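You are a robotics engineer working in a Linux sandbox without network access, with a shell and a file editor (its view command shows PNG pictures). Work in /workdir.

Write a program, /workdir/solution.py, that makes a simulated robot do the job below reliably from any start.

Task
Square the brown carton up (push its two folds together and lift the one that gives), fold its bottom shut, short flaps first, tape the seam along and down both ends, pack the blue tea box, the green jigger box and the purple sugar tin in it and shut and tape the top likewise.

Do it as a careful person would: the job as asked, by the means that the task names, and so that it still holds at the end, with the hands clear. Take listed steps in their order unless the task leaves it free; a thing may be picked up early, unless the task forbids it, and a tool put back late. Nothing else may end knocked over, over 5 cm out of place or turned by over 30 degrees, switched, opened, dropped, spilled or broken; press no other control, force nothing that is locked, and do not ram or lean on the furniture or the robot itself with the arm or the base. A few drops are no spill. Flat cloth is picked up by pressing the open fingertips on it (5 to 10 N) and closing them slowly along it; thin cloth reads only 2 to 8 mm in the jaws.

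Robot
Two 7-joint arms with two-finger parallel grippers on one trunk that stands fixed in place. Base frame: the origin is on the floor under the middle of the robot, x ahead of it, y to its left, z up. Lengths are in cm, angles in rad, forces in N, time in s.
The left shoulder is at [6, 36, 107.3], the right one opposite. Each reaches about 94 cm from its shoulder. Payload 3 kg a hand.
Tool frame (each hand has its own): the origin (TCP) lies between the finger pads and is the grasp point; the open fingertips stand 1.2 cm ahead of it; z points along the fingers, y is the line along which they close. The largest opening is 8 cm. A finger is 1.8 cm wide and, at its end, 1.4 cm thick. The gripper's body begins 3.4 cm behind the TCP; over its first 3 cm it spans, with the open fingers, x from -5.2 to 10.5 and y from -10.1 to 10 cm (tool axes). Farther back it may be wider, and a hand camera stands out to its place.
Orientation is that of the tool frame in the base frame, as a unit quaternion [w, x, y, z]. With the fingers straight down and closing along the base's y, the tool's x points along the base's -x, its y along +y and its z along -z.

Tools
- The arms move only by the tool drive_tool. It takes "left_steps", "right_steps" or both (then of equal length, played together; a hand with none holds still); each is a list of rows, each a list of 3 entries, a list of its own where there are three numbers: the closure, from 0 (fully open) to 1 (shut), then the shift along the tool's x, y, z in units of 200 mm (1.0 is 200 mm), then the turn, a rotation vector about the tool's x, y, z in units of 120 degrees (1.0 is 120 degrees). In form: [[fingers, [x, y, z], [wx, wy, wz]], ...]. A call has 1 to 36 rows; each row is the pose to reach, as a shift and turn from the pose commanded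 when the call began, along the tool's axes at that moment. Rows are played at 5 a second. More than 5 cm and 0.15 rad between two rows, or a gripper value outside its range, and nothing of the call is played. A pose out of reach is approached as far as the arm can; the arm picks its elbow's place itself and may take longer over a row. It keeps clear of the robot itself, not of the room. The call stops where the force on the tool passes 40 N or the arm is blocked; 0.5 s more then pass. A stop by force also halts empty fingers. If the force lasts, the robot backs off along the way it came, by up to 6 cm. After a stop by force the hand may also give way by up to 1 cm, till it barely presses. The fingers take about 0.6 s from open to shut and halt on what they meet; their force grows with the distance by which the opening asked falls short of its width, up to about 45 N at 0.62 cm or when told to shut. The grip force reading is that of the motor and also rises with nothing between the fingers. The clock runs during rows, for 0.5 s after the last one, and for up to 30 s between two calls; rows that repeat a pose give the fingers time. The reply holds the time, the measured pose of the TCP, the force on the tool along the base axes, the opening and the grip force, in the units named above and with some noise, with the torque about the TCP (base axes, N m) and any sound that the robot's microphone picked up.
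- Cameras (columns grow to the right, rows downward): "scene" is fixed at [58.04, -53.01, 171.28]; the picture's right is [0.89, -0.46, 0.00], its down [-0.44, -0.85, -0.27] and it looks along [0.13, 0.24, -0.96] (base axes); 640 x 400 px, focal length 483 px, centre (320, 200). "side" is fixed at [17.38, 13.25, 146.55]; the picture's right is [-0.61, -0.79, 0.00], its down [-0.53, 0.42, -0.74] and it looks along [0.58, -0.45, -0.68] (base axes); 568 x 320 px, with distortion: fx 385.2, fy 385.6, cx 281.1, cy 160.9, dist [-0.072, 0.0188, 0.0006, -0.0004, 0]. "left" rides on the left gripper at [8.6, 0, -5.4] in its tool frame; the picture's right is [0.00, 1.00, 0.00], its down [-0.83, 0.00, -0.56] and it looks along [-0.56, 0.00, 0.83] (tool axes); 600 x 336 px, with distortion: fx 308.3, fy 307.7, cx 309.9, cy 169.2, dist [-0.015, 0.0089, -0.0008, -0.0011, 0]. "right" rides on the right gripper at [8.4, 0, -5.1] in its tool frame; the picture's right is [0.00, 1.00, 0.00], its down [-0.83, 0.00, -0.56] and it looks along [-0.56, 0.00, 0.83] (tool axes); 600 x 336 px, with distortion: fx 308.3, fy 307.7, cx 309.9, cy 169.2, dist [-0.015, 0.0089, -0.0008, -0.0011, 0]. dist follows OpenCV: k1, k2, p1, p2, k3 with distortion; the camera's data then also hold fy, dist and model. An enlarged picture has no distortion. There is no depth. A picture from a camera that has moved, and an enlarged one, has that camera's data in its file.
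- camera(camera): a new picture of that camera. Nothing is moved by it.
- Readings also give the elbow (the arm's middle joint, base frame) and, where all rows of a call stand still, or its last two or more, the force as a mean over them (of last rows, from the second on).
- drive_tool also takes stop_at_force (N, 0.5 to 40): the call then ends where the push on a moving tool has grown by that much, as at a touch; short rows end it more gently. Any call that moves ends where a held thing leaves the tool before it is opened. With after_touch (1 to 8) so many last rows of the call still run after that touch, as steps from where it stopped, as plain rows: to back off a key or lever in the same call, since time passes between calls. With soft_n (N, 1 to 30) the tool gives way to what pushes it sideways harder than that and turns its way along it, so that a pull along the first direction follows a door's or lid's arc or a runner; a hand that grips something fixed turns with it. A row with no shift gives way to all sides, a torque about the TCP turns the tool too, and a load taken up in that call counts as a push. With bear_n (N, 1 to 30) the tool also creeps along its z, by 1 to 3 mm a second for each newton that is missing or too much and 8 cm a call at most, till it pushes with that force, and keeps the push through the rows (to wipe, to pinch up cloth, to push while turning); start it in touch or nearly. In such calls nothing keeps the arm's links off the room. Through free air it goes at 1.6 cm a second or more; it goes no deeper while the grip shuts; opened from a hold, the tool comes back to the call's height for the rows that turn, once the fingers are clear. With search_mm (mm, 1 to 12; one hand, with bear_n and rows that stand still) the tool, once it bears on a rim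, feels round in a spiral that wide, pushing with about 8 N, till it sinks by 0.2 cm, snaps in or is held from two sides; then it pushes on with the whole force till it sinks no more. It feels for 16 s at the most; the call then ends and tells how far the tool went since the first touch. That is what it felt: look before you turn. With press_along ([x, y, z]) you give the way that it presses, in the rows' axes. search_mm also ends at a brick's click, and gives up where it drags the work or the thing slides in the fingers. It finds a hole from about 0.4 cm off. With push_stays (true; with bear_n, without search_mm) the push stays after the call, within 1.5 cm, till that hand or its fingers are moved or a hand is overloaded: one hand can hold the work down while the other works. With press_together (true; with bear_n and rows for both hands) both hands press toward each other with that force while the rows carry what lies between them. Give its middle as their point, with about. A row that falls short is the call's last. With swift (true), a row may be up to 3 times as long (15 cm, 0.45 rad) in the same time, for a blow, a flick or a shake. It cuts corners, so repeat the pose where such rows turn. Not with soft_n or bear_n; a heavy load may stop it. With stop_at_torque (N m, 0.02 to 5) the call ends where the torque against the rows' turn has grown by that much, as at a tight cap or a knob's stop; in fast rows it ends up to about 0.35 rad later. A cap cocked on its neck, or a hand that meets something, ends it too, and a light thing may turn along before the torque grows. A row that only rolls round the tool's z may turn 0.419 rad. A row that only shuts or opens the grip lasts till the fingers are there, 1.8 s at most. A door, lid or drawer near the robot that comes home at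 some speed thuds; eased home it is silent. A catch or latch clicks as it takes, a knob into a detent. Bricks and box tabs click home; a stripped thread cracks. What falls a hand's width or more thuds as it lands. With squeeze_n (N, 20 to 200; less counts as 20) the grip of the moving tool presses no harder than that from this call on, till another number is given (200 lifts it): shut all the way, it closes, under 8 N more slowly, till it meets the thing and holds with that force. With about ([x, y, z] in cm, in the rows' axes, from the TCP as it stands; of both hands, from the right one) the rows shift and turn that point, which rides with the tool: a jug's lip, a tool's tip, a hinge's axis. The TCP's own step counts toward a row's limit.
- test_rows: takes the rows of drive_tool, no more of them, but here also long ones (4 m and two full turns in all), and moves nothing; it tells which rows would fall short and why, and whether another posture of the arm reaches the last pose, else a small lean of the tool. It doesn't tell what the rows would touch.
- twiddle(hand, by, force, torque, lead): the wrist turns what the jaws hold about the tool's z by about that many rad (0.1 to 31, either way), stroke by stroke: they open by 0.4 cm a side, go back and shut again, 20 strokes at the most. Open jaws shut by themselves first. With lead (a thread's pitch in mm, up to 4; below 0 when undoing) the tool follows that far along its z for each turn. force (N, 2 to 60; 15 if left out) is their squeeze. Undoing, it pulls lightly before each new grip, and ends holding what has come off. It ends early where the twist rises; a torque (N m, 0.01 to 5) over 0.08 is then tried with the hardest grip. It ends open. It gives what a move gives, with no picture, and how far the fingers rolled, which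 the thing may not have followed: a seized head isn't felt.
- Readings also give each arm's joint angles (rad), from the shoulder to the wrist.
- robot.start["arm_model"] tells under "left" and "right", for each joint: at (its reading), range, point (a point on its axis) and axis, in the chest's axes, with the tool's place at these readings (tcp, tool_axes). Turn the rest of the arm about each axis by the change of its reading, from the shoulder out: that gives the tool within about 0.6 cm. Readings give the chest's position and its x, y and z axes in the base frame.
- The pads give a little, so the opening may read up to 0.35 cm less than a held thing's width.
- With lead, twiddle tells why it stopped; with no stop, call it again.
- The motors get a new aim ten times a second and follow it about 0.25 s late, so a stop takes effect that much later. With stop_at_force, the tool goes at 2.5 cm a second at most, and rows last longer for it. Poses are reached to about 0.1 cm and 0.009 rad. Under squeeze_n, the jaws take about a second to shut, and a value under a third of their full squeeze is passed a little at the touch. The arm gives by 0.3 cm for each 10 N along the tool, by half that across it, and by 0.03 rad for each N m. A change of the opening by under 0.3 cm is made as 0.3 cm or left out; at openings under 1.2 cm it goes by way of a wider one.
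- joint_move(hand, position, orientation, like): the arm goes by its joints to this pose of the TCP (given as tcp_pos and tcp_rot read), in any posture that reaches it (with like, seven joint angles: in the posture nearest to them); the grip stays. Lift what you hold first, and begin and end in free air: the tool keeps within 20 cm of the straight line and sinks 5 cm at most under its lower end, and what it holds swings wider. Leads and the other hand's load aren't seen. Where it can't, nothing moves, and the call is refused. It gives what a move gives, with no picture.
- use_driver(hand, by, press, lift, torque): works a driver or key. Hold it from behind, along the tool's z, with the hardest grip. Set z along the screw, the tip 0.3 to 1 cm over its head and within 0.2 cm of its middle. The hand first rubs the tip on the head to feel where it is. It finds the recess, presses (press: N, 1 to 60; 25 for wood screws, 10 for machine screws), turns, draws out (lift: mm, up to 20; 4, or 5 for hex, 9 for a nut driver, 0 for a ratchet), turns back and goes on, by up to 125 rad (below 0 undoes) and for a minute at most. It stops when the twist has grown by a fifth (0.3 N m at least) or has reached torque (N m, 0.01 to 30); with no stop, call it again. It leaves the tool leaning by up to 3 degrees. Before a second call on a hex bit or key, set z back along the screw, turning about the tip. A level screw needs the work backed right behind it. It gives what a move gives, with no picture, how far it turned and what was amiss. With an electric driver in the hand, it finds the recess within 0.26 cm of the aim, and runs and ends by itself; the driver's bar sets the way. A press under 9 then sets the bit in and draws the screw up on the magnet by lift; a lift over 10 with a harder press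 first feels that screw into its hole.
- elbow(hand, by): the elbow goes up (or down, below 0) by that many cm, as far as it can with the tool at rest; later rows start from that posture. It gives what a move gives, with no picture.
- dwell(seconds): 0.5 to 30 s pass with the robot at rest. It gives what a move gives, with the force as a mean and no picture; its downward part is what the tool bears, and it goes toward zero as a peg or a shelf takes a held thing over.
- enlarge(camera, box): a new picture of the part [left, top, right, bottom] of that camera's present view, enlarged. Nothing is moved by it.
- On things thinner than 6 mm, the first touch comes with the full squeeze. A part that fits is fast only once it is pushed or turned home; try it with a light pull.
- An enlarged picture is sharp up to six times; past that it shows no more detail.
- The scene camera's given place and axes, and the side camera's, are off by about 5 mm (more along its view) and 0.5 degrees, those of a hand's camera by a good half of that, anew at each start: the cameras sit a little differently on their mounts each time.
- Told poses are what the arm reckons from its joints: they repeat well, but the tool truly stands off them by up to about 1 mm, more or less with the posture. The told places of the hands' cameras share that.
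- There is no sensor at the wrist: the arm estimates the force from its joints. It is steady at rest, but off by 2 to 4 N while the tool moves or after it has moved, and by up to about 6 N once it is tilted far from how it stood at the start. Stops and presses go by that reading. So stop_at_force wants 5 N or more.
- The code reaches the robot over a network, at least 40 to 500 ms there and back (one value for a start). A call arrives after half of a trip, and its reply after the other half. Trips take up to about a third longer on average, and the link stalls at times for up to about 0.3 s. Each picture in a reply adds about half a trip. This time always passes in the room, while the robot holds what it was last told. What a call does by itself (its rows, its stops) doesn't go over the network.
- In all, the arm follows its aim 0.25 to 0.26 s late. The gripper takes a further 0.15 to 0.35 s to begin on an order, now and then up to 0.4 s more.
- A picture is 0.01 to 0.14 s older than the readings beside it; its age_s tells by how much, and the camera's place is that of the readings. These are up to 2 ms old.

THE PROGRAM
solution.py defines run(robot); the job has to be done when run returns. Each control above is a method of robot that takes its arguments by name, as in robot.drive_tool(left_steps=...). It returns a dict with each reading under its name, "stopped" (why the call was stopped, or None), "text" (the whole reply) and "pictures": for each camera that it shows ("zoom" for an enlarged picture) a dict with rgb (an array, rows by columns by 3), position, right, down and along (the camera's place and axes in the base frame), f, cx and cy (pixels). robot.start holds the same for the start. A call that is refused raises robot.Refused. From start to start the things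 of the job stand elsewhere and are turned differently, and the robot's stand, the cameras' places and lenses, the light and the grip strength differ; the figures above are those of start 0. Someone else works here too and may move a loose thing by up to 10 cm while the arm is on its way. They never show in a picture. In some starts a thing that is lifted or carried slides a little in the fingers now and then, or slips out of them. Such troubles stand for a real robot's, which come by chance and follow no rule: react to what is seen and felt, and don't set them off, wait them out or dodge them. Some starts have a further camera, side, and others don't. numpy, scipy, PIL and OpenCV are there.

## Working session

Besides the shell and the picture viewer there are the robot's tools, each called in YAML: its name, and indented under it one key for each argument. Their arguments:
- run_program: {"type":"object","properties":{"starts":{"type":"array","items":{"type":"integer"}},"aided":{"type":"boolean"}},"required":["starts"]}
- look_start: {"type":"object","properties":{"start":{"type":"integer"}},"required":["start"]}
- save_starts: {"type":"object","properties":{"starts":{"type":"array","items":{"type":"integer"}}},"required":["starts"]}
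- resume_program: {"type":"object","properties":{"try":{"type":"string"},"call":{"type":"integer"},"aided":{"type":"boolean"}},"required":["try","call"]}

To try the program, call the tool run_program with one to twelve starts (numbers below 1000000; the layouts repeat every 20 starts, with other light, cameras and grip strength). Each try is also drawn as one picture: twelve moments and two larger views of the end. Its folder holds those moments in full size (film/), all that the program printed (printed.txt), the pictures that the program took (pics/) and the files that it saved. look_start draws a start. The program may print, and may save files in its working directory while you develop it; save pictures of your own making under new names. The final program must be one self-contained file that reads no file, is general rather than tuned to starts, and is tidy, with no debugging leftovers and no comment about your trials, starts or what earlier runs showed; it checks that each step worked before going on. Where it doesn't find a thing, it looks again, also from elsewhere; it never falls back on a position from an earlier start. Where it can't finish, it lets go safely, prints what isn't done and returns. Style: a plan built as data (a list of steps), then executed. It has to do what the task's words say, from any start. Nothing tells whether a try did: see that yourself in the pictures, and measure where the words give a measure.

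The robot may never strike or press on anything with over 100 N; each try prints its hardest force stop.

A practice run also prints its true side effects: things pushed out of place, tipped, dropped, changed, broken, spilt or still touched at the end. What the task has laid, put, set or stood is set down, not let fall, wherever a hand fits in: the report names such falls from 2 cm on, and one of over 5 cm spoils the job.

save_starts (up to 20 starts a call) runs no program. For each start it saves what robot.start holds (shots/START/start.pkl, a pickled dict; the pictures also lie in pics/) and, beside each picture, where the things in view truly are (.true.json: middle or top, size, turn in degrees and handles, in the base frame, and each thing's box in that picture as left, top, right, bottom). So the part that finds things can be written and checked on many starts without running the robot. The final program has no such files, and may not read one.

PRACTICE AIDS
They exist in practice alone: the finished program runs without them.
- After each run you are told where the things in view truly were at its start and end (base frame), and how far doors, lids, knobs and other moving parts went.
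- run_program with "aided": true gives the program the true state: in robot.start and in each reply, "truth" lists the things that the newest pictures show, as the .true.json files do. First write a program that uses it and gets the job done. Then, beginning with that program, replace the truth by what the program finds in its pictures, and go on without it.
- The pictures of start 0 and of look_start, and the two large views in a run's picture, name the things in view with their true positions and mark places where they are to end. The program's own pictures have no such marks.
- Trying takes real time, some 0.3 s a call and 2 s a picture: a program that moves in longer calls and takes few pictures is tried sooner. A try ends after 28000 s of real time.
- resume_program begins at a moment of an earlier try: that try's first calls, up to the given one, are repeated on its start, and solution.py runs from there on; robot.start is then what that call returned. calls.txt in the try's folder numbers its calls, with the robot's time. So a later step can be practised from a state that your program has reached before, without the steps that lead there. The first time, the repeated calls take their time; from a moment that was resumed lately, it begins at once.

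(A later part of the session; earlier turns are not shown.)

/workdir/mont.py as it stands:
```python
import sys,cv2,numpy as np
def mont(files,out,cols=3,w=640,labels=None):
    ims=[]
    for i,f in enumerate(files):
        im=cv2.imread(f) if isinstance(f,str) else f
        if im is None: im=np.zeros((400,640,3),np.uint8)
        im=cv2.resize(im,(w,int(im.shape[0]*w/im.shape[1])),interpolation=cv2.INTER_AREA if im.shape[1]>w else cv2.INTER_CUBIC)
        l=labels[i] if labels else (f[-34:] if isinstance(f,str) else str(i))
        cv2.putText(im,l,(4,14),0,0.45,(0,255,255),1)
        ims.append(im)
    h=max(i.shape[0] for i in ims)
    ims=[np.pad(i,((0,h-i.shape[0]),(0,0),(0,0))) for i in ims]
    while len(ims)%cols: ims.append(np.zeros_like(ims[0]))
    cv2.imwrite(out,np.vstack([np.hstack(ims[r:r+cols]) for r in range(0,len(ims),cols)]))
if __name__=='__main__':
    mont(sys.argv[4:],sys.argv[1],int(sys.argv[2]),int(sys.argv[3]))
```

```bash
cd /workdir; ls; ls src runs | head -120
```

```text
mk
mont.py
pics
runs
shots
solution.py
src
start0
tools.py
v
runs:
002_start4
003_start4
004_start4
005_start7
006_start7
007_start7
008_start7
009_start7
010_start4
011_start4
011_start7
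011_start8
012_start4
013_start4
014_start4
015_start7
016_start7
017_start1
017_start13
017_start16
017_start18
018_start7
019_start0
020_start7
021_start7
022_start7
023_start7
024_start7
025_start7
026_start13
027_start7
028_start7
029_start7
030_start7
031_start7
032_start7
033_start7
034_start7
035_start7
036_start7
037_start7
038_start7
039_start7
040_start7
041_start7

src:
base0.py
dbg.py
e1.py
e10.py
e11.py
e12.py
e13.py
e14.py
e15.py
e16.py
e17.py
e18.py
e19.py
e2.py
e20.py
e21.py
e22.py
e23.py
e3.py
e4.py
e5.py
e6.py
e7.py
e8.py
e9.py
gun0.py
kin0.py
ops0.py
```

```bash
cd /workdir; for f in base0 kin0 dbg gun0 ops0; do echo "#### $f"; cat src/$f.py; done
```

```text
#### base0
import math, json, time
import numpy as np
import cv2
from scipy.spatial.transform import Rotation as Rot

def vec(*a): return np.array(a, float)
def unit(v):
    v = np.asarray(v, float); return v / np.linalg.norm(v)
def rot(axis, deg): return Rot.from_rotvec(unit(axis) * math.radians(deg)).as_matrix()
X, Y, Z = np.eye(3)
def frame(z, x=None, y=None):
    z = unit(z)
    if x is not None:
        x = unit(np.asarray(x, float) - z * np.dot(x, z)); y = np.cross(z, x)
    else:
        y = unit(np.asarray(y, float) - z * np.dot(y, z)); x = np.cross(y, z)
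    return np.column_stack([x, y, z])
def qmat(q): return Rot.from_quat([q[1], q[2], q[3], q[0]]).as_matrix()
def matq(R):
    q = Rot.from_matrix(R).as_quat(); return [float(q[3]), float(q[0]), float(q[1]), float(q[2])]
def rv(R): return Rot.from_matrix(R).as_rotvec()
HANDS = ('left', 'right')
DOWN = frame(-Z, x=-X)

class Bot:
    def __init__(s, robot):
        s.r = robot; s.last = robot.start; s.cmd = {}; s.grip = {}
        for h in HANDS:
            s.cmd[h] = s.meas(h); s.grip[h] = 0.0
        s.verbose = True
    def meas(s, h): return np.array(s.last[h + '_tcp_pos'], float), qmat(s.last[h + '_tcp_rot'])
    def force(s, h): return np.array(s.last[h + '_force'], float)
    def width(s, h): return s.last[h + '_width']
    def show(s, tag='', hands=HANDS):
        L = s.last
        print(tag, 't=%.1f' % L['clock'], 'STOP' if L['stopped'] else '', L.get('sound', ''))
        for h in hands:
            print('    ', h[0], L[h + '_tcp_pos'], 'err', np.round(s.meas(h)[0] - s.cmd[h][0], 2), 'F', L[h + '_force'], 'T', L[h + '_torque'], 'w', L[h + '_width'], L[h + '_gripper_force'])
    def play(s, paths, step=4.0, turn=0.13, **kw):
        """paths: hand -> list of (pos, R, closure) way points, equal in number."""
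        n = len(next(iter(paths.values()))); rows = {h: [] for h in paths}
        prev = {h: (s.cmd[h][0], s.cmd[h][1], s.grip[h]) for h in paths}
        for i in range(n):
            k = 1; cur = {}
            for h in paths:
                w = list(paths[h][i]) + [None] * 2
                cur[h] = tuple(prev[h][j] if w[j] is None else w[j] for j in range(3))
                k = max(k, math.ceil(np.linalg.norm(cur[h][0] - prev[h][0]) / step), math.ceil(np.linalg.norm(rv(prev[h][1].T @ cur[h][1])) / turn))
            for h in paths:
                p0, R0, _ = prev[h]; p1, R1, g = cur[h]; w = rv(R0.T @ R1)
                for j in range(1, k + 1):
                    rows[h].append((p0 + (np.asarray(p1, float) - p0) * j / k, R0 @ Rot.from_rotvec(w * j / k).as_matrix(), g))
                prev[h] = cur[h]
        N = len(next(iter(rows.values())))
        for a in range(0, N, 36):
            args = {}
            for h in rows:
                p0, R0 = s.cmd[h]
                args[h + '_steps'] = [[float(g), (R0.T @ (p - p0) / 20).tolist(), (rv(R0.T @ R) / (2 * math.pi / 3)).tolist()] for p, R, g in rows[h][a:a + 36]]
            s.last = s.r.drive_tool(**args, **kw)
            for h in rows:
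                p, R, g = rows[h][a:a + 36][-1]; s.grip[h] = g
                pm, Rm = s.meas(h)
                off = np.linalg.norm(pm - p) > 2.0 or np.linalg.norm(rv(Rm.T @ R)) > 0.1
                if s.last['stopped'] or 'bear_n' in kw or 'soft_n' in kw or off:
                    if off and not s.last['stopped']: print('  OFF', h, np.round(pm - p, 2), np.round(rv(Rm.T @ R), 2), s.last[h+'_joint angles'])
                    s.cmd[h] = (pm, Rm)
                else: s.cmd[h] = (p, R)
                if off and not s.last['stopped'] and not kw: raise RuntimeError('fell short')
            if s.last['stopped']:
                print('  stopped:', s.last['stopped'][:110]); return False
        return True
    def go(s, h, p=None, R=None, g=None, **kw): return s.play({h: [(p, R, g)]}, **kw)
    def by(s, h, d, **kw): return s.go(h, s.cmd[h][0] + np.asarray(d, float), **kw)
    def jaws(s, h, g, n=4, **kw): return s.play({h: [(None, None, g)] * n}, **kw)
    def jmove(s, h, p, R, like=None):
        kw = {} if like is None else {'like': [float(a) for a in like]}
        s.last = s.r.joint_move(hand=h, position=[float(a) for a in p], orientation=matq(R), **kw)
        s.cmd[h] = s.meas(h)
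    def pic(s, cam, name=None, box=None):
        r = s.r.camera(camera=cam) if box is None else s.r.enlarge(camera=cam, box=[int(b) for b in box])
        p = r['pictures'][cam if box is None else 'zoom']
        if name:
            cv2.imwrite(name + '.png', p['rgb'][..., ::-1])
            json.dump({k: np.asarray(v).tolist() for k, v in p.items() if k != 'rgb'}, open(name + '.json', 'w'))
        s.truth = {t['name']: t for t in r.get('truth', [])}
        return p

def project(cam, P):
    d = np.atleast_2d(P) - cam['position']
    z = d @ cam['along']; x = d @ cam['right'] / z; y = d @ cam['down'] / z
    if 'dist' in cam:
        k1, k2, p1, p2, k3 = cam['dist']; r2 = x * x + y * y; f = 1 + r2 * (k1 + r2 * (k2 + r2 * k3))
        x, y = x * f + 2 * p1 * x * y + p2 * (r2 + 2 * x * x), y * f + p1 * (r2 + 2 * y * y) + 2 * p2 * x * y
    return np.column_stack([cam['cx'] + cam['f'] * x, cam['cy'] + cam.get('fy', cam['f']) * y])
def rays(cam, uv):
    uv = np.atleast_2d(np.asarray(uv, float))
    x = (uv[:, 0] - cam['cx']) / cam['f']; y = (uv[:, 1] - cam['cy']) / cam.get('fy', cam['f'])
    if 'dist' in cam:
        x, y = cv2.undistortPoints(np.column_stack([x, y]).reshape(-1, 1, 2), np.eye(3), np.asarray(cam['dist'], float)).reshape(-1, 2).T
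    return x[:, None] * cam['right'] + y[:, None] * cam['down'] + cam['along']
def on_plane(cam, uv, z):
    d = rays(cam, uv); return cam['position'] + d * ((z - cam['position'][2]) / d[:, 2])[:, None]
CAM_P = vec(8.5, 0, -5.3); CAM_A = vec(-0.5625, 0, 0.8268)
def look_pose(target, dist, R):
    """TCP position that puts the target on the hand camera's axis."""
    return np.asarray(target, float) - R @ (CAM_P + dist * CAM_A)
#### kin0
class Arm:
    """Joint model of one arm."""
    def __init__(s, model, chest):
        s.q0 = np.array(model['at']); s.lo, s.hi = np.array(model['range']).T
        s.pt = np.array(model['point']) + chest; s.ax = np.array(model['axis']); s.ax /= np.linalg.norm(s.ax, axis=1)[:, None]
        s.tcp = np.array(model['tcp']) + chest
        u, _, vt = np.linalg.svd(np.array(model['tool_axes']).T); s.R0 = u @ vt
        s.K = np.array([[[0, -a[2], a[1]], [a[2], 0, -a[0]], [-a[1], a[0], 0]] for a in s.ax]); s.K2 = s.K @ s.K
    def fk(s, q):
        d = q - s.q0; E = np.eye(3) + np.sin(d)[:, None, None] * s.K + (1 - np.cos(d))[:, None, None] * s.K2
        R = np.eye(3); t = np.zeros(3); P = np.empty((7, 3)); A = np.empty((7, 3))
        for i in range(7):
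            P[i] = R @ s.pt[i] + t; A[i] = R @ s.ax[i]
            R = R @ E[i]; t = P[i] - R @ s.pt[i]
        return R @ s.tcp + t, R @ s.R0, P, A
    def ik(s, p, R, q, n=60, margin=0.05, centre=0.0):
        q = np.array(q, float); lo, hi = s.lo + margin, s.hi - margin; mid = (lo + hi) / 2
        for it in range(n):
            pc, Rc, P, A = s.fk(q)
            e = np.r_[(p - pc) / 30, rv(R @ Rc.T)]
            if np.linalg.norm(e) < 1e-3 and (not centre or it > n * 0.6): break
            J = np.vstack([(np.cross(A, pc - P) / 30).T, A.T])
            free = np.ones(7)
            for _ in range(2):
                Jf = J * free; Ji = Jf.T @ np.linalg.inv(Jf @ Jf.T + 2e-3 * np.eye(6))
                dq = Ji @ e
                if centre and it < n * 0.6:
                    u = (q - mid) / (hi - lo) * 2
                    dq += (np.eye(7) - Ji @ Jf) @ (-centre * u ** 5 * free)
                blocked = ((q <= lo) & (dq < 0)) | ((q >= hi) & (dq > 0))
                if not blocked.any(): break
                free[blocked] = 0
            q = np.clip(q + dq * min(1, 0.4 / max(1e-9, np.abs(dq).max())), lo, hi)
        pc, Rc, _, _ = s.fk(q)
        return q, np.linalg.norm(p - pc) + 30 * np.linalg.norm(rv(R @ Rc.T))
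#### dbg
def state(b, tag=''):
    T = {}
    for cam in ('scene', 'side'):
        b.pic(cam, tag + '_' + cam if tag else None); T.update(b.truth)
    b.T = T
    ab = lambda n: ''.join(w[0] for w in n[13:].split() if w != 'flap')
    print('==', tag, 't=%.0f' % b.last['clock'], ' '.join('%s=%.0f' % (ab(n), t['now']) for n, t in sorted(T.items(), key=lambda a: ab(a[0])[::-1]) if 'now' in t), end=' ')
    for n, t in T.items():
        if n == 'brown carton' or (n == 'teal tape gun' and t['tilt']): print('|', n[6:], t['centre'], t['yaw'], t['tilt'], end=' ')
        elif not any(w in n for w in ('carton', 'box', 'tin', 'leaflet', 'gun')): print('|', t, end=' ')
    print()
    return T
def zoom(b, cam, P, half, name):
    c = b.pic(cam); u = project(c, P)[0]; r = half * c['f'] / np.dot(P - c['position'], c['along'])
    H, Wd = c['rgb'].shape[:2]; r = max(r, Wd / 12)
    return b.pic(cam, name, [max(0, u[0] - r), max(0, u[1] - r * H / Wd), min(Wd, u[0] + r), min(H, u[1] + r * H / Wd)])
def walls(b):
    T = {t['name']: t for t in b.r.camera(camera='scene')['truth']}
    c = T.get('brown carton', {})
    return [t['now'] for n, t in T.items() if 'wall' in n], c.get('centre'), c.get('tilt')
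def flaps(b, tag='', end='bottom', cams=('scene','side')):
    T = {}
    for cam in cams: T.update({t['name']: t for t in b.r.camera(camera=cam)['truth']})
    c = T.get('brown carton', {})
    print(tag, ' '.join('%s=%.0f' % (n[13], t['now']) for n, t in sorted(T.items()) if end in n), c.get('centre'), c.get('yaw'), c.get('tilt'), 'lw', T.get('brown carton left wall',{}).get('now'), 'F', b.force('left'), b.force('right'))
    return T
def rep(b, tag, c=None, ex=None):
    L = b.last; p, R = b.meas('right'); P = p + R @ G2T @ (ROLLER-GRASP)
    T = {t['name']: t for t in b.r.camera(camera='scene')['truth']}; k = T.get('brown carton', {})
    print(tag, 'roller %.2f %.2f' % ((P-c)@ex, P[2]-74), 'Fr %.1f %.1f' % (b.force('right')@ex, b.force('right')[2]), 'T %.2f' % (np.array(L['right_torque'])@np.cross(Z,ex)), 'Fl %.1f %.1f' % (b.force('left')@ex, b.force('left')[2]), 'w', L['right_width'], L.get('heard'), k.get('centre'), k.get('yaw'), k.get('tilt'))
#### gun0
GRASP = vec(-5, -1.75, 0)
ROLLER = vec(14.15, -4.9, 0); BLADE = vec(13.0, -2.3, 0)
G2T = np.diag([-1., 1, -1])
def gun_pose(P, travel, lean, up=Z):
    """TCP pose with the roller's axis at P; handle leaning toward the travel by lean degrees."""
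    w = np.cross(-up, -travel)
    Rg = rot(np.cross(up, travel), lean) @ np.column_stack([-up, -travel, w])
    return P + Rg @ (GRASP - ROLLER), Rg @ G2T
def take_gun(b, G, yaw):
    u = rot(Z,yaw) @ X; v = np.cross(Z,u)
    p = G + GRASP[0]*u + GRASP[1]*v; R = frame(-Z, x=-u)
    b.play({'right': [(p+Z*15, R, .3), (p+Z*4,), (p,)]})
    b.jaws('right', 1, 6, squeeze_n=200)
#### ops0
SIDE = {'left': -1, 'right': 1}
def sind(a): return math.sin(math.radians(a))
def cosd(a): return math.cos(math.radians(a))
def face(s, ex, el, gam=0, cam=-1):
    up = rot(ex,-gam) @ Z
    return frame(-s*ex*cosd(el) - up*sind(el), x=cam*(up*cosd(el) - s*ex*sind(el)))
def both(b, fn, params, **kw):
    return b.play({h: [fn(SIDE[h], *np.atleast_1d(p)) for p in params] for h in HANDS}, **kw)
def forces(b, tag=''): print('  ', tag, *[(h[0], np.round(b.meas(h)[0],1).tolist(), b.force(h).tolist()) for h in HANDS])
def carton(b):
    state(b); t = b.T['brown carton']; ex = rot(Z, t['yaw']) @ X
    return vec(*t['centre'][:2], 74), ex, np.cross(Z, ex)
def square(b, c, ex, ey):
    def W(x,y,z): return c + x*ex + y*ey + z*Z
    def finger(s, x, z, tilt=0, gap=0, up=.3):
        R = rot(ey, s*tilt) @ frame(-Z, x=s*ex); return W(x,0,z) - R @ vec(-.9-gap,0,1.24-up), R
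    F = lambda: (b.force('right') - b.force('left')) @ ex / 2
    def pose(th, roll, pre, tl, tr, lift=0):
        t, r = math.radians(th), math.radians(roll); gap = .35*min(1, th/50)
        A = (9.5 - 19*math.cos(r), .35+19*math.sin(r)); C = (9.5+13*math.cos(t-r), .35+13*math.sin(t-r))
        return finger(-1, A[0]+pre, A[1]+lift, tl, gap, np.interp(th,[15,50],[.27,.8])), finger(1, C[0]-pre, C[1]+lift, tr, gap, np.interp(th,[15,50],[.65,.8]))
    def sweep(P, tag='', **kw):
        b.play({'left':[p[0] for p in P], 'right':[p[1] for p in P]}, **kw)
        if tag: print(tag, 'F %.1f' % F(), walls(b))
    b.grip = {'left': .35, 'right': .35}
    sweep([pose(2,0,-.7,0,0,15), pose(2,0,-.7,0,0,1)]); sweep([pose(2,0,-.7,0,0)], step=.3)
    P = 1.2
    for k in range(3):
        sweep([pose(2,0,P,0,0)], step=.3)
        if k < 2: P += (33 - F()) * .04
    def level(th): t = math.radians(th); return math.degrees(math.atan2(13*math.sin(t), 19+13*math.cos(t)))
    def roll(th): return level(th)*np.interp(th,[12,50],[0,1]) + np.interp(th,[100,148],[0,15])
    def nom(th): return pose(th, roll(th), np.interp(th,[6,15,30,45],[P,.9,.3,0]), np.interp(th,[30,110,148],[0,28,39]), np.interp(th,[30,110],[0,10]))
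    sweep([nom(a) for a in range(3,13)], '12'); sweep([nom(a) for a in range(14,31,2)], '30')
    sweep([nom(a) for a in range(33,133,3)] + [nom(134), nom(136)], '136')
    sweep([nom(a) for a in range(132,119,-4)])
    sweep([pose(120-24*k, roll(120)+(6-roll(120))*k, 0, 31+9*min(1,2*k)-5*max(0,2*k-1), 10) for k in np.linspace(.1,1,10)], 'down')
    b.play({'left': [(b.cmd['left'][0]-ex*4,)], 'right': [(b.cmd['right'][0]+ex*2,), ]}, step=.4)
    b.play({'left': [(b.cmd['left'][0]-ex*4+Z*20,)], 'right': [(b.cmd['right'][0]+ex*4+Z*10,), ]})
def stand_up(b, c, ex, ey, dest=None):
    dest = c if dest is None else dest
    def grip(s, gap, phi=0, h=6.85, k=0, el=0):
        R = face(s, ex, el, phi-18, 1)
        return c + (dest-c)*k + Z*h + rot(ex,-phi) @ (-ey*1.5+Z*1.2) + s*ex*(9.85+gap+1.24), R
    b.grip = {'left': .35, 'right': .35}
    both(b, grip, [(8,18,26,0,55), (3,0,12,0,25), (1,)]); both(b, grip, [(-.45,)], step=.25); forces(b)
    both(b, grip, [(-.45,0,10)] + [(-.45,a,min(15,10+a/6),a/90) for a in range(6,91,6)] + [(-.45,90,12.3,1)], step=2); forces(b)
    both(b, grip, [(-.45,90,11.7,1)], step=.2); forces(b); both(b, grip, [(1,90,11.7,1)], step=.3)
    both(b, grip, [(5,90,13,1), (8,18,24,1,35)])
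def tip_on(hinge, d, n, r, R, gap=0):
    """TCP with the fingertip's nearest corner at r along d from the hinge, on the side n."""
    k = np.clip(-(R[:,0] @ n) * 6, -1, 1)
    return hinge + d*r + n*(.18+gap) - R @ vec(.9*k, 0, 1.24), R
```

```bash
cd /workdir; for f in e19 e20 e21 e22 e23; do echo "#### $f"; cat src/$f.py; done; cat tools.py; cat mk; ls runs/041_start7 runs/041_start7/*/
```

```text
#### e19
def run(robot):
    b = Bot(robot); b.grip = {'left': .35, 'right': .35}
    c = vec(68.05,-26.25,74); ex = rot(Z,-81.8) @ X; ey = np.cross(Z,ex)
    b.play({h: [(b.cmd[h][0]+SIDE[h]*ex*8+Z*3,), (b.cmd[h][0]+SIDE[h]*ex*(12 if h=='left' else 8)+Z*14,)] for h in HANDS})
    b.by('left', Y*10)
    def pinch(c, yaw, up=0):
        ex = rot(Z,yaw) @ X; ey = np.cross(Z,ex)
        return c - ey*6.67 + Z*(21.8+up), frame(-Z, x=-ex)
    b.play({'right': [pinch(c,-81.5,8)+(.6,), pinch(c,-81.5)]}); b.jaws('right', 1, 5, squeeze_n=20)
    c2 = vec(66,-25,74); yaw = -20
    b.play({'right': [pinch(c+(c2-c)*k, -81.5+(yaw+81.5)*k, .1) for k in np.linspace(0,1,12)]}); b.jaws('right', .6, 4); flaps(b,'turned')
    c = c2; ex = rot(Z,yaw) @ X; ey = np.cross(Z,ex); a_ = -ey
    b.by('right', Z*6); b.by('right', -ey*8); b.grip = {'left': .1, 'right': .1}
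    def fold(s, a, r, el, gap=0):
        d = -s*a_*sind(a) + Z*cosd(a); n = s*a_*cosd(a) + Z*sind(a)
        return tip_on(c + s*a_*6.67 + Z*16.7, d, n, r, face(s, a_, el, 0, 1), gap)
    def path(a): return (a, np.interp(a,[0,60,90],[5,4.5,4]), np.interp(a,[0,90],[20,30]))
    both(b, fold, [(0,8,40,8), (0,5,20,2), path(0)]); flaps(b,'free')
    a0 = 0
    for amax in (30,45,60,90,99):
        ok = both(b, fold, [path(a) for a in np.linspace(a0, amax, 7)]); flaps(b, 'at %d' % amax); a0 = amax
        if not ok: return
    state(b,'a'); b.last = robot.dwell(seconds=10)
    both(b, fold, [path(a) for a in np.linspace(90, 30, 7)] + [(0,8,40,6)]); flaps(b, 'rest'); state(b,'b')
#### e20
def run(robot):
    b = Bot(robot); b.grip = {'left': .35, 'right': .35}
    c = vec(68.05,-26.25,74); ex = rot(Z,-82.3) @ X; ey = np.cross(Z,ex)
    def fold(s, a, r, el, gap=0):
        d = -s*ex*sind(a) + Z*cosd(a); n = s*ex*cosd(a) + Z*sind(a)
        return tip_on(c + s*ex*9.67 + Z*16.3, d, n, r, face(s, ex, el, 0, 1), gap)
    def path(a): return (a, np.interp(a,[0,30,60,90,125,140],[4,4,3,2.0,1.7,1.9]), np.interp(a,[0,90,125,150],[25,35,45,50]))
    a0 = 50
    for amax, wait in ((135,30),(150,30),(150,60)):
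        both(b, fold, [path(a) for a in range(a0, amax+1, 5)]); flaps(b, 'at %d' % amax)
        for k in range(wait//30): b.last = robot.dwell(seconds=30)
        flaps(b, 'waited'); state(b, 'w%d' % amax)
        both(b, fold, [path(a) for a in range(amax, a0-1, -10)] + [path(a0)]); flaps(b, '   rest')
#### e21
def run(robot):
    b = Bot(robot); b.grip = {'left': .1, 'right': .1}
    c = vec(66.25,-25,74); ex = rot(Z,-20) @ X; ey = np.cross(Z,ex)
    W = lambda x,y,z: c + x*ex + y*ey + z*Z
    RL = rot(ey,-12) @ frame(-Z, x=-ex)
    b.play({'left': [(W(-3,18,34),), (W(-7,0,30), RL, .5)], 'right': [(vec(64,-50,104), None), (vec(66,-60,100), rot(Z,10)@DOWN, .3)]})
    b.go('left', W(-7,0,23)); b.go('left', W(-7,0,18.6), step=1); flaps(b,'a'); b.go('left', W(-7,0,17.9), step=.2); flaps(b,'held')
    take_gun(b, vec(75,-65.1,76.9), 10); b.show(hands=['right'])
    g = lambda x,z,l: gun_pose(W(x,0,z), -ex, l)
    b.play({'right': [(vec(68,-66,90),), (vec(60,-52,104),), (vec(68,-42,114), g(0,0,0)[1]), g(16,18,5), g(13,11.8,5)]}); b.show(hands=['right'])
    zoom(b, 'side', W(11,0,15), 14, 'z0')
    b.go('right', *g(10,11.8,5), step=.15, stop_at_force=6); b.show(hands=['right'])
    P = b.meas('right')[0] + b.meas('right')[1] @ G2T @ (ROLLER-GRASP); print('roller', (P-c)@ex, (P-c)@ey, P[2]-74); flaps(b,'touch')
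    b.go('right', *g(10.3,11.8,5), step=.2); b.show(hands=['right']); flaps(b,'press')
    b.go('right', *g(10.3,16.3,5), step=.5); b.show(hands=['right']); flaps(b,'up'); zoom(b, 'side', W(11,0,15), 14, 'z1')
    b.play({'right': [g(9.5+(1.5-.7*cosd(a))*cosd(a), 16.55+1.25*sind(a), 5) for a in range(0,91,15)] + [g(6,17.8,5)]}, step=.5); b.show(hands=['right']); flaps(b,'top')
    zoom(b, 'scene', W(8,0,15), 14, 'z2'); zoom(b, 'side', W(8,0,15), 14, 'z3'); state(b)
#### e22
def run(robot):
    b = Bot(robot); b.grip = {'left': .5, 'right': 1}
    c = vec(66.15,-24.9,74); ex = rot(Z,-19.5) @ X; ey = np.cross(Z,ex)
    W = lambda x,y,z: c + x*ex + y*ey + z*Z
    g = lambda x,z,l: gun_pose(W(x,0,z), -ex, l)
    b.by('left', -Z*.5, step=.2); flaps(b,'held')
    b.play({'right': [g(10.9,17.3,5), g(10.5,18.2,5), g(9.7,18.6,5), g(8.3,18.6,5)]}, step=.5); flaps(b,'over'); zoom(b, 'side', W(8,0,15), 12, 'z0')
    b.play({'right': [g(8.3,17.75,5)]}, step=.2); flaps(b,'down')
    b.play({'right': [g(6,17.75,5)]}, step=.5); flaps(b,'6'); zoom(b, 'side', W(8,0,15), 12, 'z1')
    b.by('left', Z*5); flaps(b,'left up'); b.by('left', Z*3+ey*25)
    b.play({'right': [g(0,17.75,25)]}, step=.6); flaps(b,'0'); zoom(b, 'side', W(3,0,15), 14, 'z2')
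    b.play({'right': [g(-8,17.75,45)]}, step=.6); flaps(b,'-8'); zoom(b, 'scene', W(0,0,15), 18, 'z3'); state(b); print(b.last['text'])
#### e23
def run(robot):
    b = Bot(robot); b.grip = {'left': .5, 'right': 1}
    c = vec(66.1,-24.85,74); ex = rot(Z,-19.3) @ X; ey = np.cross(Z,ex)
    W = lambda x,y,z: c + x*ex + y*ey + z*Z
    g = lambda x,z,l: gun_pose(W(x,0,z), -ex, l)
    b.play({'left': [(W(-1.5,8,22), rot(ex,-25)@frame(-Z, x=-ey)), (W(-1.5,5,19),)]}); b.go('left', W(-1.5,5,17.95), step=.2); rep(b,'held',c,ex); print(list(b.last))
    b.play({'right': [g(-9.2,17.85,55), g(-10,17.65,55), g(-10.6,17,55), g(-10.7,16.2,55)]}, step=.4); rep(b,'corner',c,ex); zoom(b, 'scene', W(-9,0,15), 12, 'z0')
    for z in (14,12,9.5):
        b.play({'right': [g(-10.65,z,55)]}, step=.5); rep(b,'down',c,ex)
    zoom(b, 'side', W(-9,0,13), 12, 'z1')
    for l in (48,43,39,35,31):
        x = -9.85 + .4 - max(1.2, 2.6*cosd(l) - 1.15*sind(l))
        b.play({'right': [g(x,9.5,l)]}, turn=.04); rep(b,'lean %d'%l,c,ex)
    zoom(b, 'side', W(-9,0,13), 12, 'z2')
    for x in (-13,-16):
        b.play({'right': [g(x,9.5,31)]}, step=.5); rep(b,'away',c,ex)
    zoom(b, 'side', W(-9,0,13), 12, 'z3'); state(b)
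import sys,json,glob,os
exec(open('/workdir/src/base0.py').read()); exec(open('/workdir/src/kin0.py').read())
from mont import mont
def load(name):
    name=name[:-4] if name.endswith('.png') else name
    c={k:(np.array(v) if isinstance(v,list) else v) for k,v in json.load(open(name+'.json')).items()}
    c['rgb']=cv2.imread(name+'.png')[...,::-1].copy(); return c
def ortho(c,o,u,v,ur,vr,s=30,grid=2,gain=1.0):
    U,V=np.meshgrid(np.arange(ur[0],ur[1],1/s),np.arange(vr[1],vr[0],-1/s))
    P=o+U.reshape(-1,1)*u+V.reshape(-1,1)*v
    uv=project(c,P).reshape(*U.shape,2).astype(np.float32)
    im=cv2.remap(c['rgb'],uv[...,0]-.5,uv[...,1]-.5,cv2.INTER_CUBIC)[...,::-1]
    im=np.clip(im*float(gain),0,255).astype(np.uint8).copy(); ov=im.copy()
    if grid:
        for a in np.arange(math.ceil(ur[0]/grid)*grid,ur[1],grid):
            x=int(round((a-ur[0])*s)); cv2.line(ov,(x,0),(x,9999),(255,255,0),1); cv2.putText(im,'%g'%a,(x+1,im.shape[0]-3),0,.4,(0,0,255));cv2.putText(ov,'%g'%a,(x+1,im.shape[0]-3),0,.4,(0,0,255))
        for a in np.arange(math.ceil(vr[0]/grid)*grid,vr[1],grid):
            y=int(round((vr[1]-a)*s)); cv2.line(ov,(0,y),(9999,y),(255,255,0),1); cv2.putText(im,'%g'%a,(1,y-2),0,.4,(0,0,255));cv2.putText(ov,'%g'%a,(1,y-2),0,.4,(0,0,255))
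    return cv2.addWeighted(im,.7,ov,.3,0)
def lastrun(k=0): return sorted(glob.glob('/workdir/runs/*'),key=lambda d:int(os.path.basename(d).split('_')[0]))[-1-k]
import pickle
S0=pickle.load(open('/workdir/shots/4/start.pkl','rb'))
ARM={h:Arm(S0['arm_model'][h],np.array(S0['chest position'])) for h in HANDS}
def follow(h,poses,q=None,show=True):
    A=ARM[h]; q=A.q0.copy() if q is None else q; p0,R0,_,_=A.fk(q)
    for p1,R1 in poses:
        w=rv(R0.T@R1); k=max(1,math.ceil(np.linalg.norm(p1-p0)/4),math.ceil(np.linalg.norm(w)/.13)); worst=0; mm=9
        for j in range(1,k+1):
            q,e=A.ik(p0+(p1-p0)*j/k,R0@Rot.from_rotvec(w*j/k).as_matrix(),q,n=20,centre=.05); worst=max(worst,e); mm=min(mm,np.minimum(q-A.lo,A.hi-q).min())
        if show: print(np.round(p1,1),'err %.2f margin %.2f'%(worst,mm),np.round(q,2),'wrist',np.round(A.fk(q)[2][4],0))
        p0,R0=p1,R1
    return q
#!/bin/sh
cd /workdir; cat src/base0.py src/kin0.py src/dbg.py src/gun0.py src/ops0.py src/$1.py > solution.py
runs/041_start7:
calls.txt
film
film.png
pics
printed.txt
solution.py
z0.json
z0.png
z1.json
z1.png

runs/041_start7/film/:
00_417s.png
01_424s.png
02_429s.png
03_429s.png
04_432s.png
05_434s.png
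06_434s.png
07_436s.png
08_438s.png
09_440s.png
10_442s.png
11_443s.png

runs/041_start7/pics/:
251_side.json
251_side.png
254_scene.json
254_scene.png
256_scene.json
256_scene.png
257_scene.json
257_scene.png
258_zoom.json
258_zoom.png
260_scene.json
260_scene.png
262_scene.json
262_scene.png
264_scene.json
264_scene.png
265_side.json
265_side.png
266_zoom.json
266_zoom.png
268_scene.json
268_scene.png
270_scene.json
270_scene.png
272_scene.json
272_scene.png
```

```bash
cd /workdir; cat runs/041_start7/printed.txt; python3 mont.py v/m.png 2 800 runs/041_start7/z0.png runs/041_start7/z1.png runs/041_start7/film/07_436s.png runs/041_start7/film/11_443s.png
```

```text
held roller -8.36 18.34 Fr 3.1 -3.4 T -0.42 Fl -2.6 6.4 w 2.19 None [63.9, -31.1, 85.6] -19.0 90
['stopped', 'text', 'clock', 'left_tcp_pos', 'left_tcp_rot', 'left_force', 'left_torque', 'left_width', 'left_gripper_force', 'left_joint angles', 'left_elbow', 'right_tcp_pos', 'right_tcp_rot', 'right_force', 'right_torque', 'right_width', 'right_gripper_force', 'right_joint angles', 'right_elbow', "left joints allow a turn about the tool's z of", 'chest position', 'chest axes', 'stops so far', 'truth', 'pictures']
corner roller -10.15 17.05 Fr 0.8 3.8 T -1.44 Fl -2.0 6.3 w 2.34 None [63.9, -31.1, 85.6] -19.0 90
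down roller -10.05 15.10 Fr 0.2 3.7 T -1.78 Fl -1.4 6.0 w 2.58 rip [63.9, -31.1, 85.6] -19.0 90
down roller -9.95 13.29 Fr 2.0 6.3 T -2.00 Fl -1.2 5.9 w 2.83 None [63.9, -31.1, 85.6] -19.0 90
down roller -9.69 10.96 Fr 1.0 8.7 T -2.47 Fl -1.1 5.8 w 3.19 rip [63.9, -31.1, 85.6] -19.0 90
lean 48 roller -9.54 10.96 Fr -1.4 7.9 T -2.56 Fl -1.0 5.6 w 3.29 rip [63.9, -31.1, 85.6] -19.0 90
lean 43 roller -9.32 10.99 Fr -1.0 7.5 T -2.80 Fl -1.2 5.9 w 3.36 None [63.9, -31.1, 85.6] -19.0 90
lean 39 roller -9.31 10.98 Fr -0.5 8.9 T -2.83 Fl -0.6 6.0 w 3.46 rip [63.9, -31.1, 85.6] -19.0 90
  OFF right [0.01 0.08 0.61] [ 0.  -0.   0.1] [-0.099, -0.07, 0.077, 2.723, 1.855, 1.433, -0.243]
Traceback (most recent call last):
  File "solution.py", line 251, in run
    b.play({'right': [g(x,9.5,l)]}, turn=.04); rep(b,'lean %d'%l,c,ex)
    ~~~~~~^^^^^^^^^^^^^^^^^^^^^^^^^^^^^^^^^^^
  File "solution.py", line 69, in play
    if off and not s.last['stopped'] and not kw: raise RuntimeError('fell short')
                                                 ^^^^^^^^^^^^^^^^^^^^^^^^^^^^^^^^
RuntimeError: fell short
```

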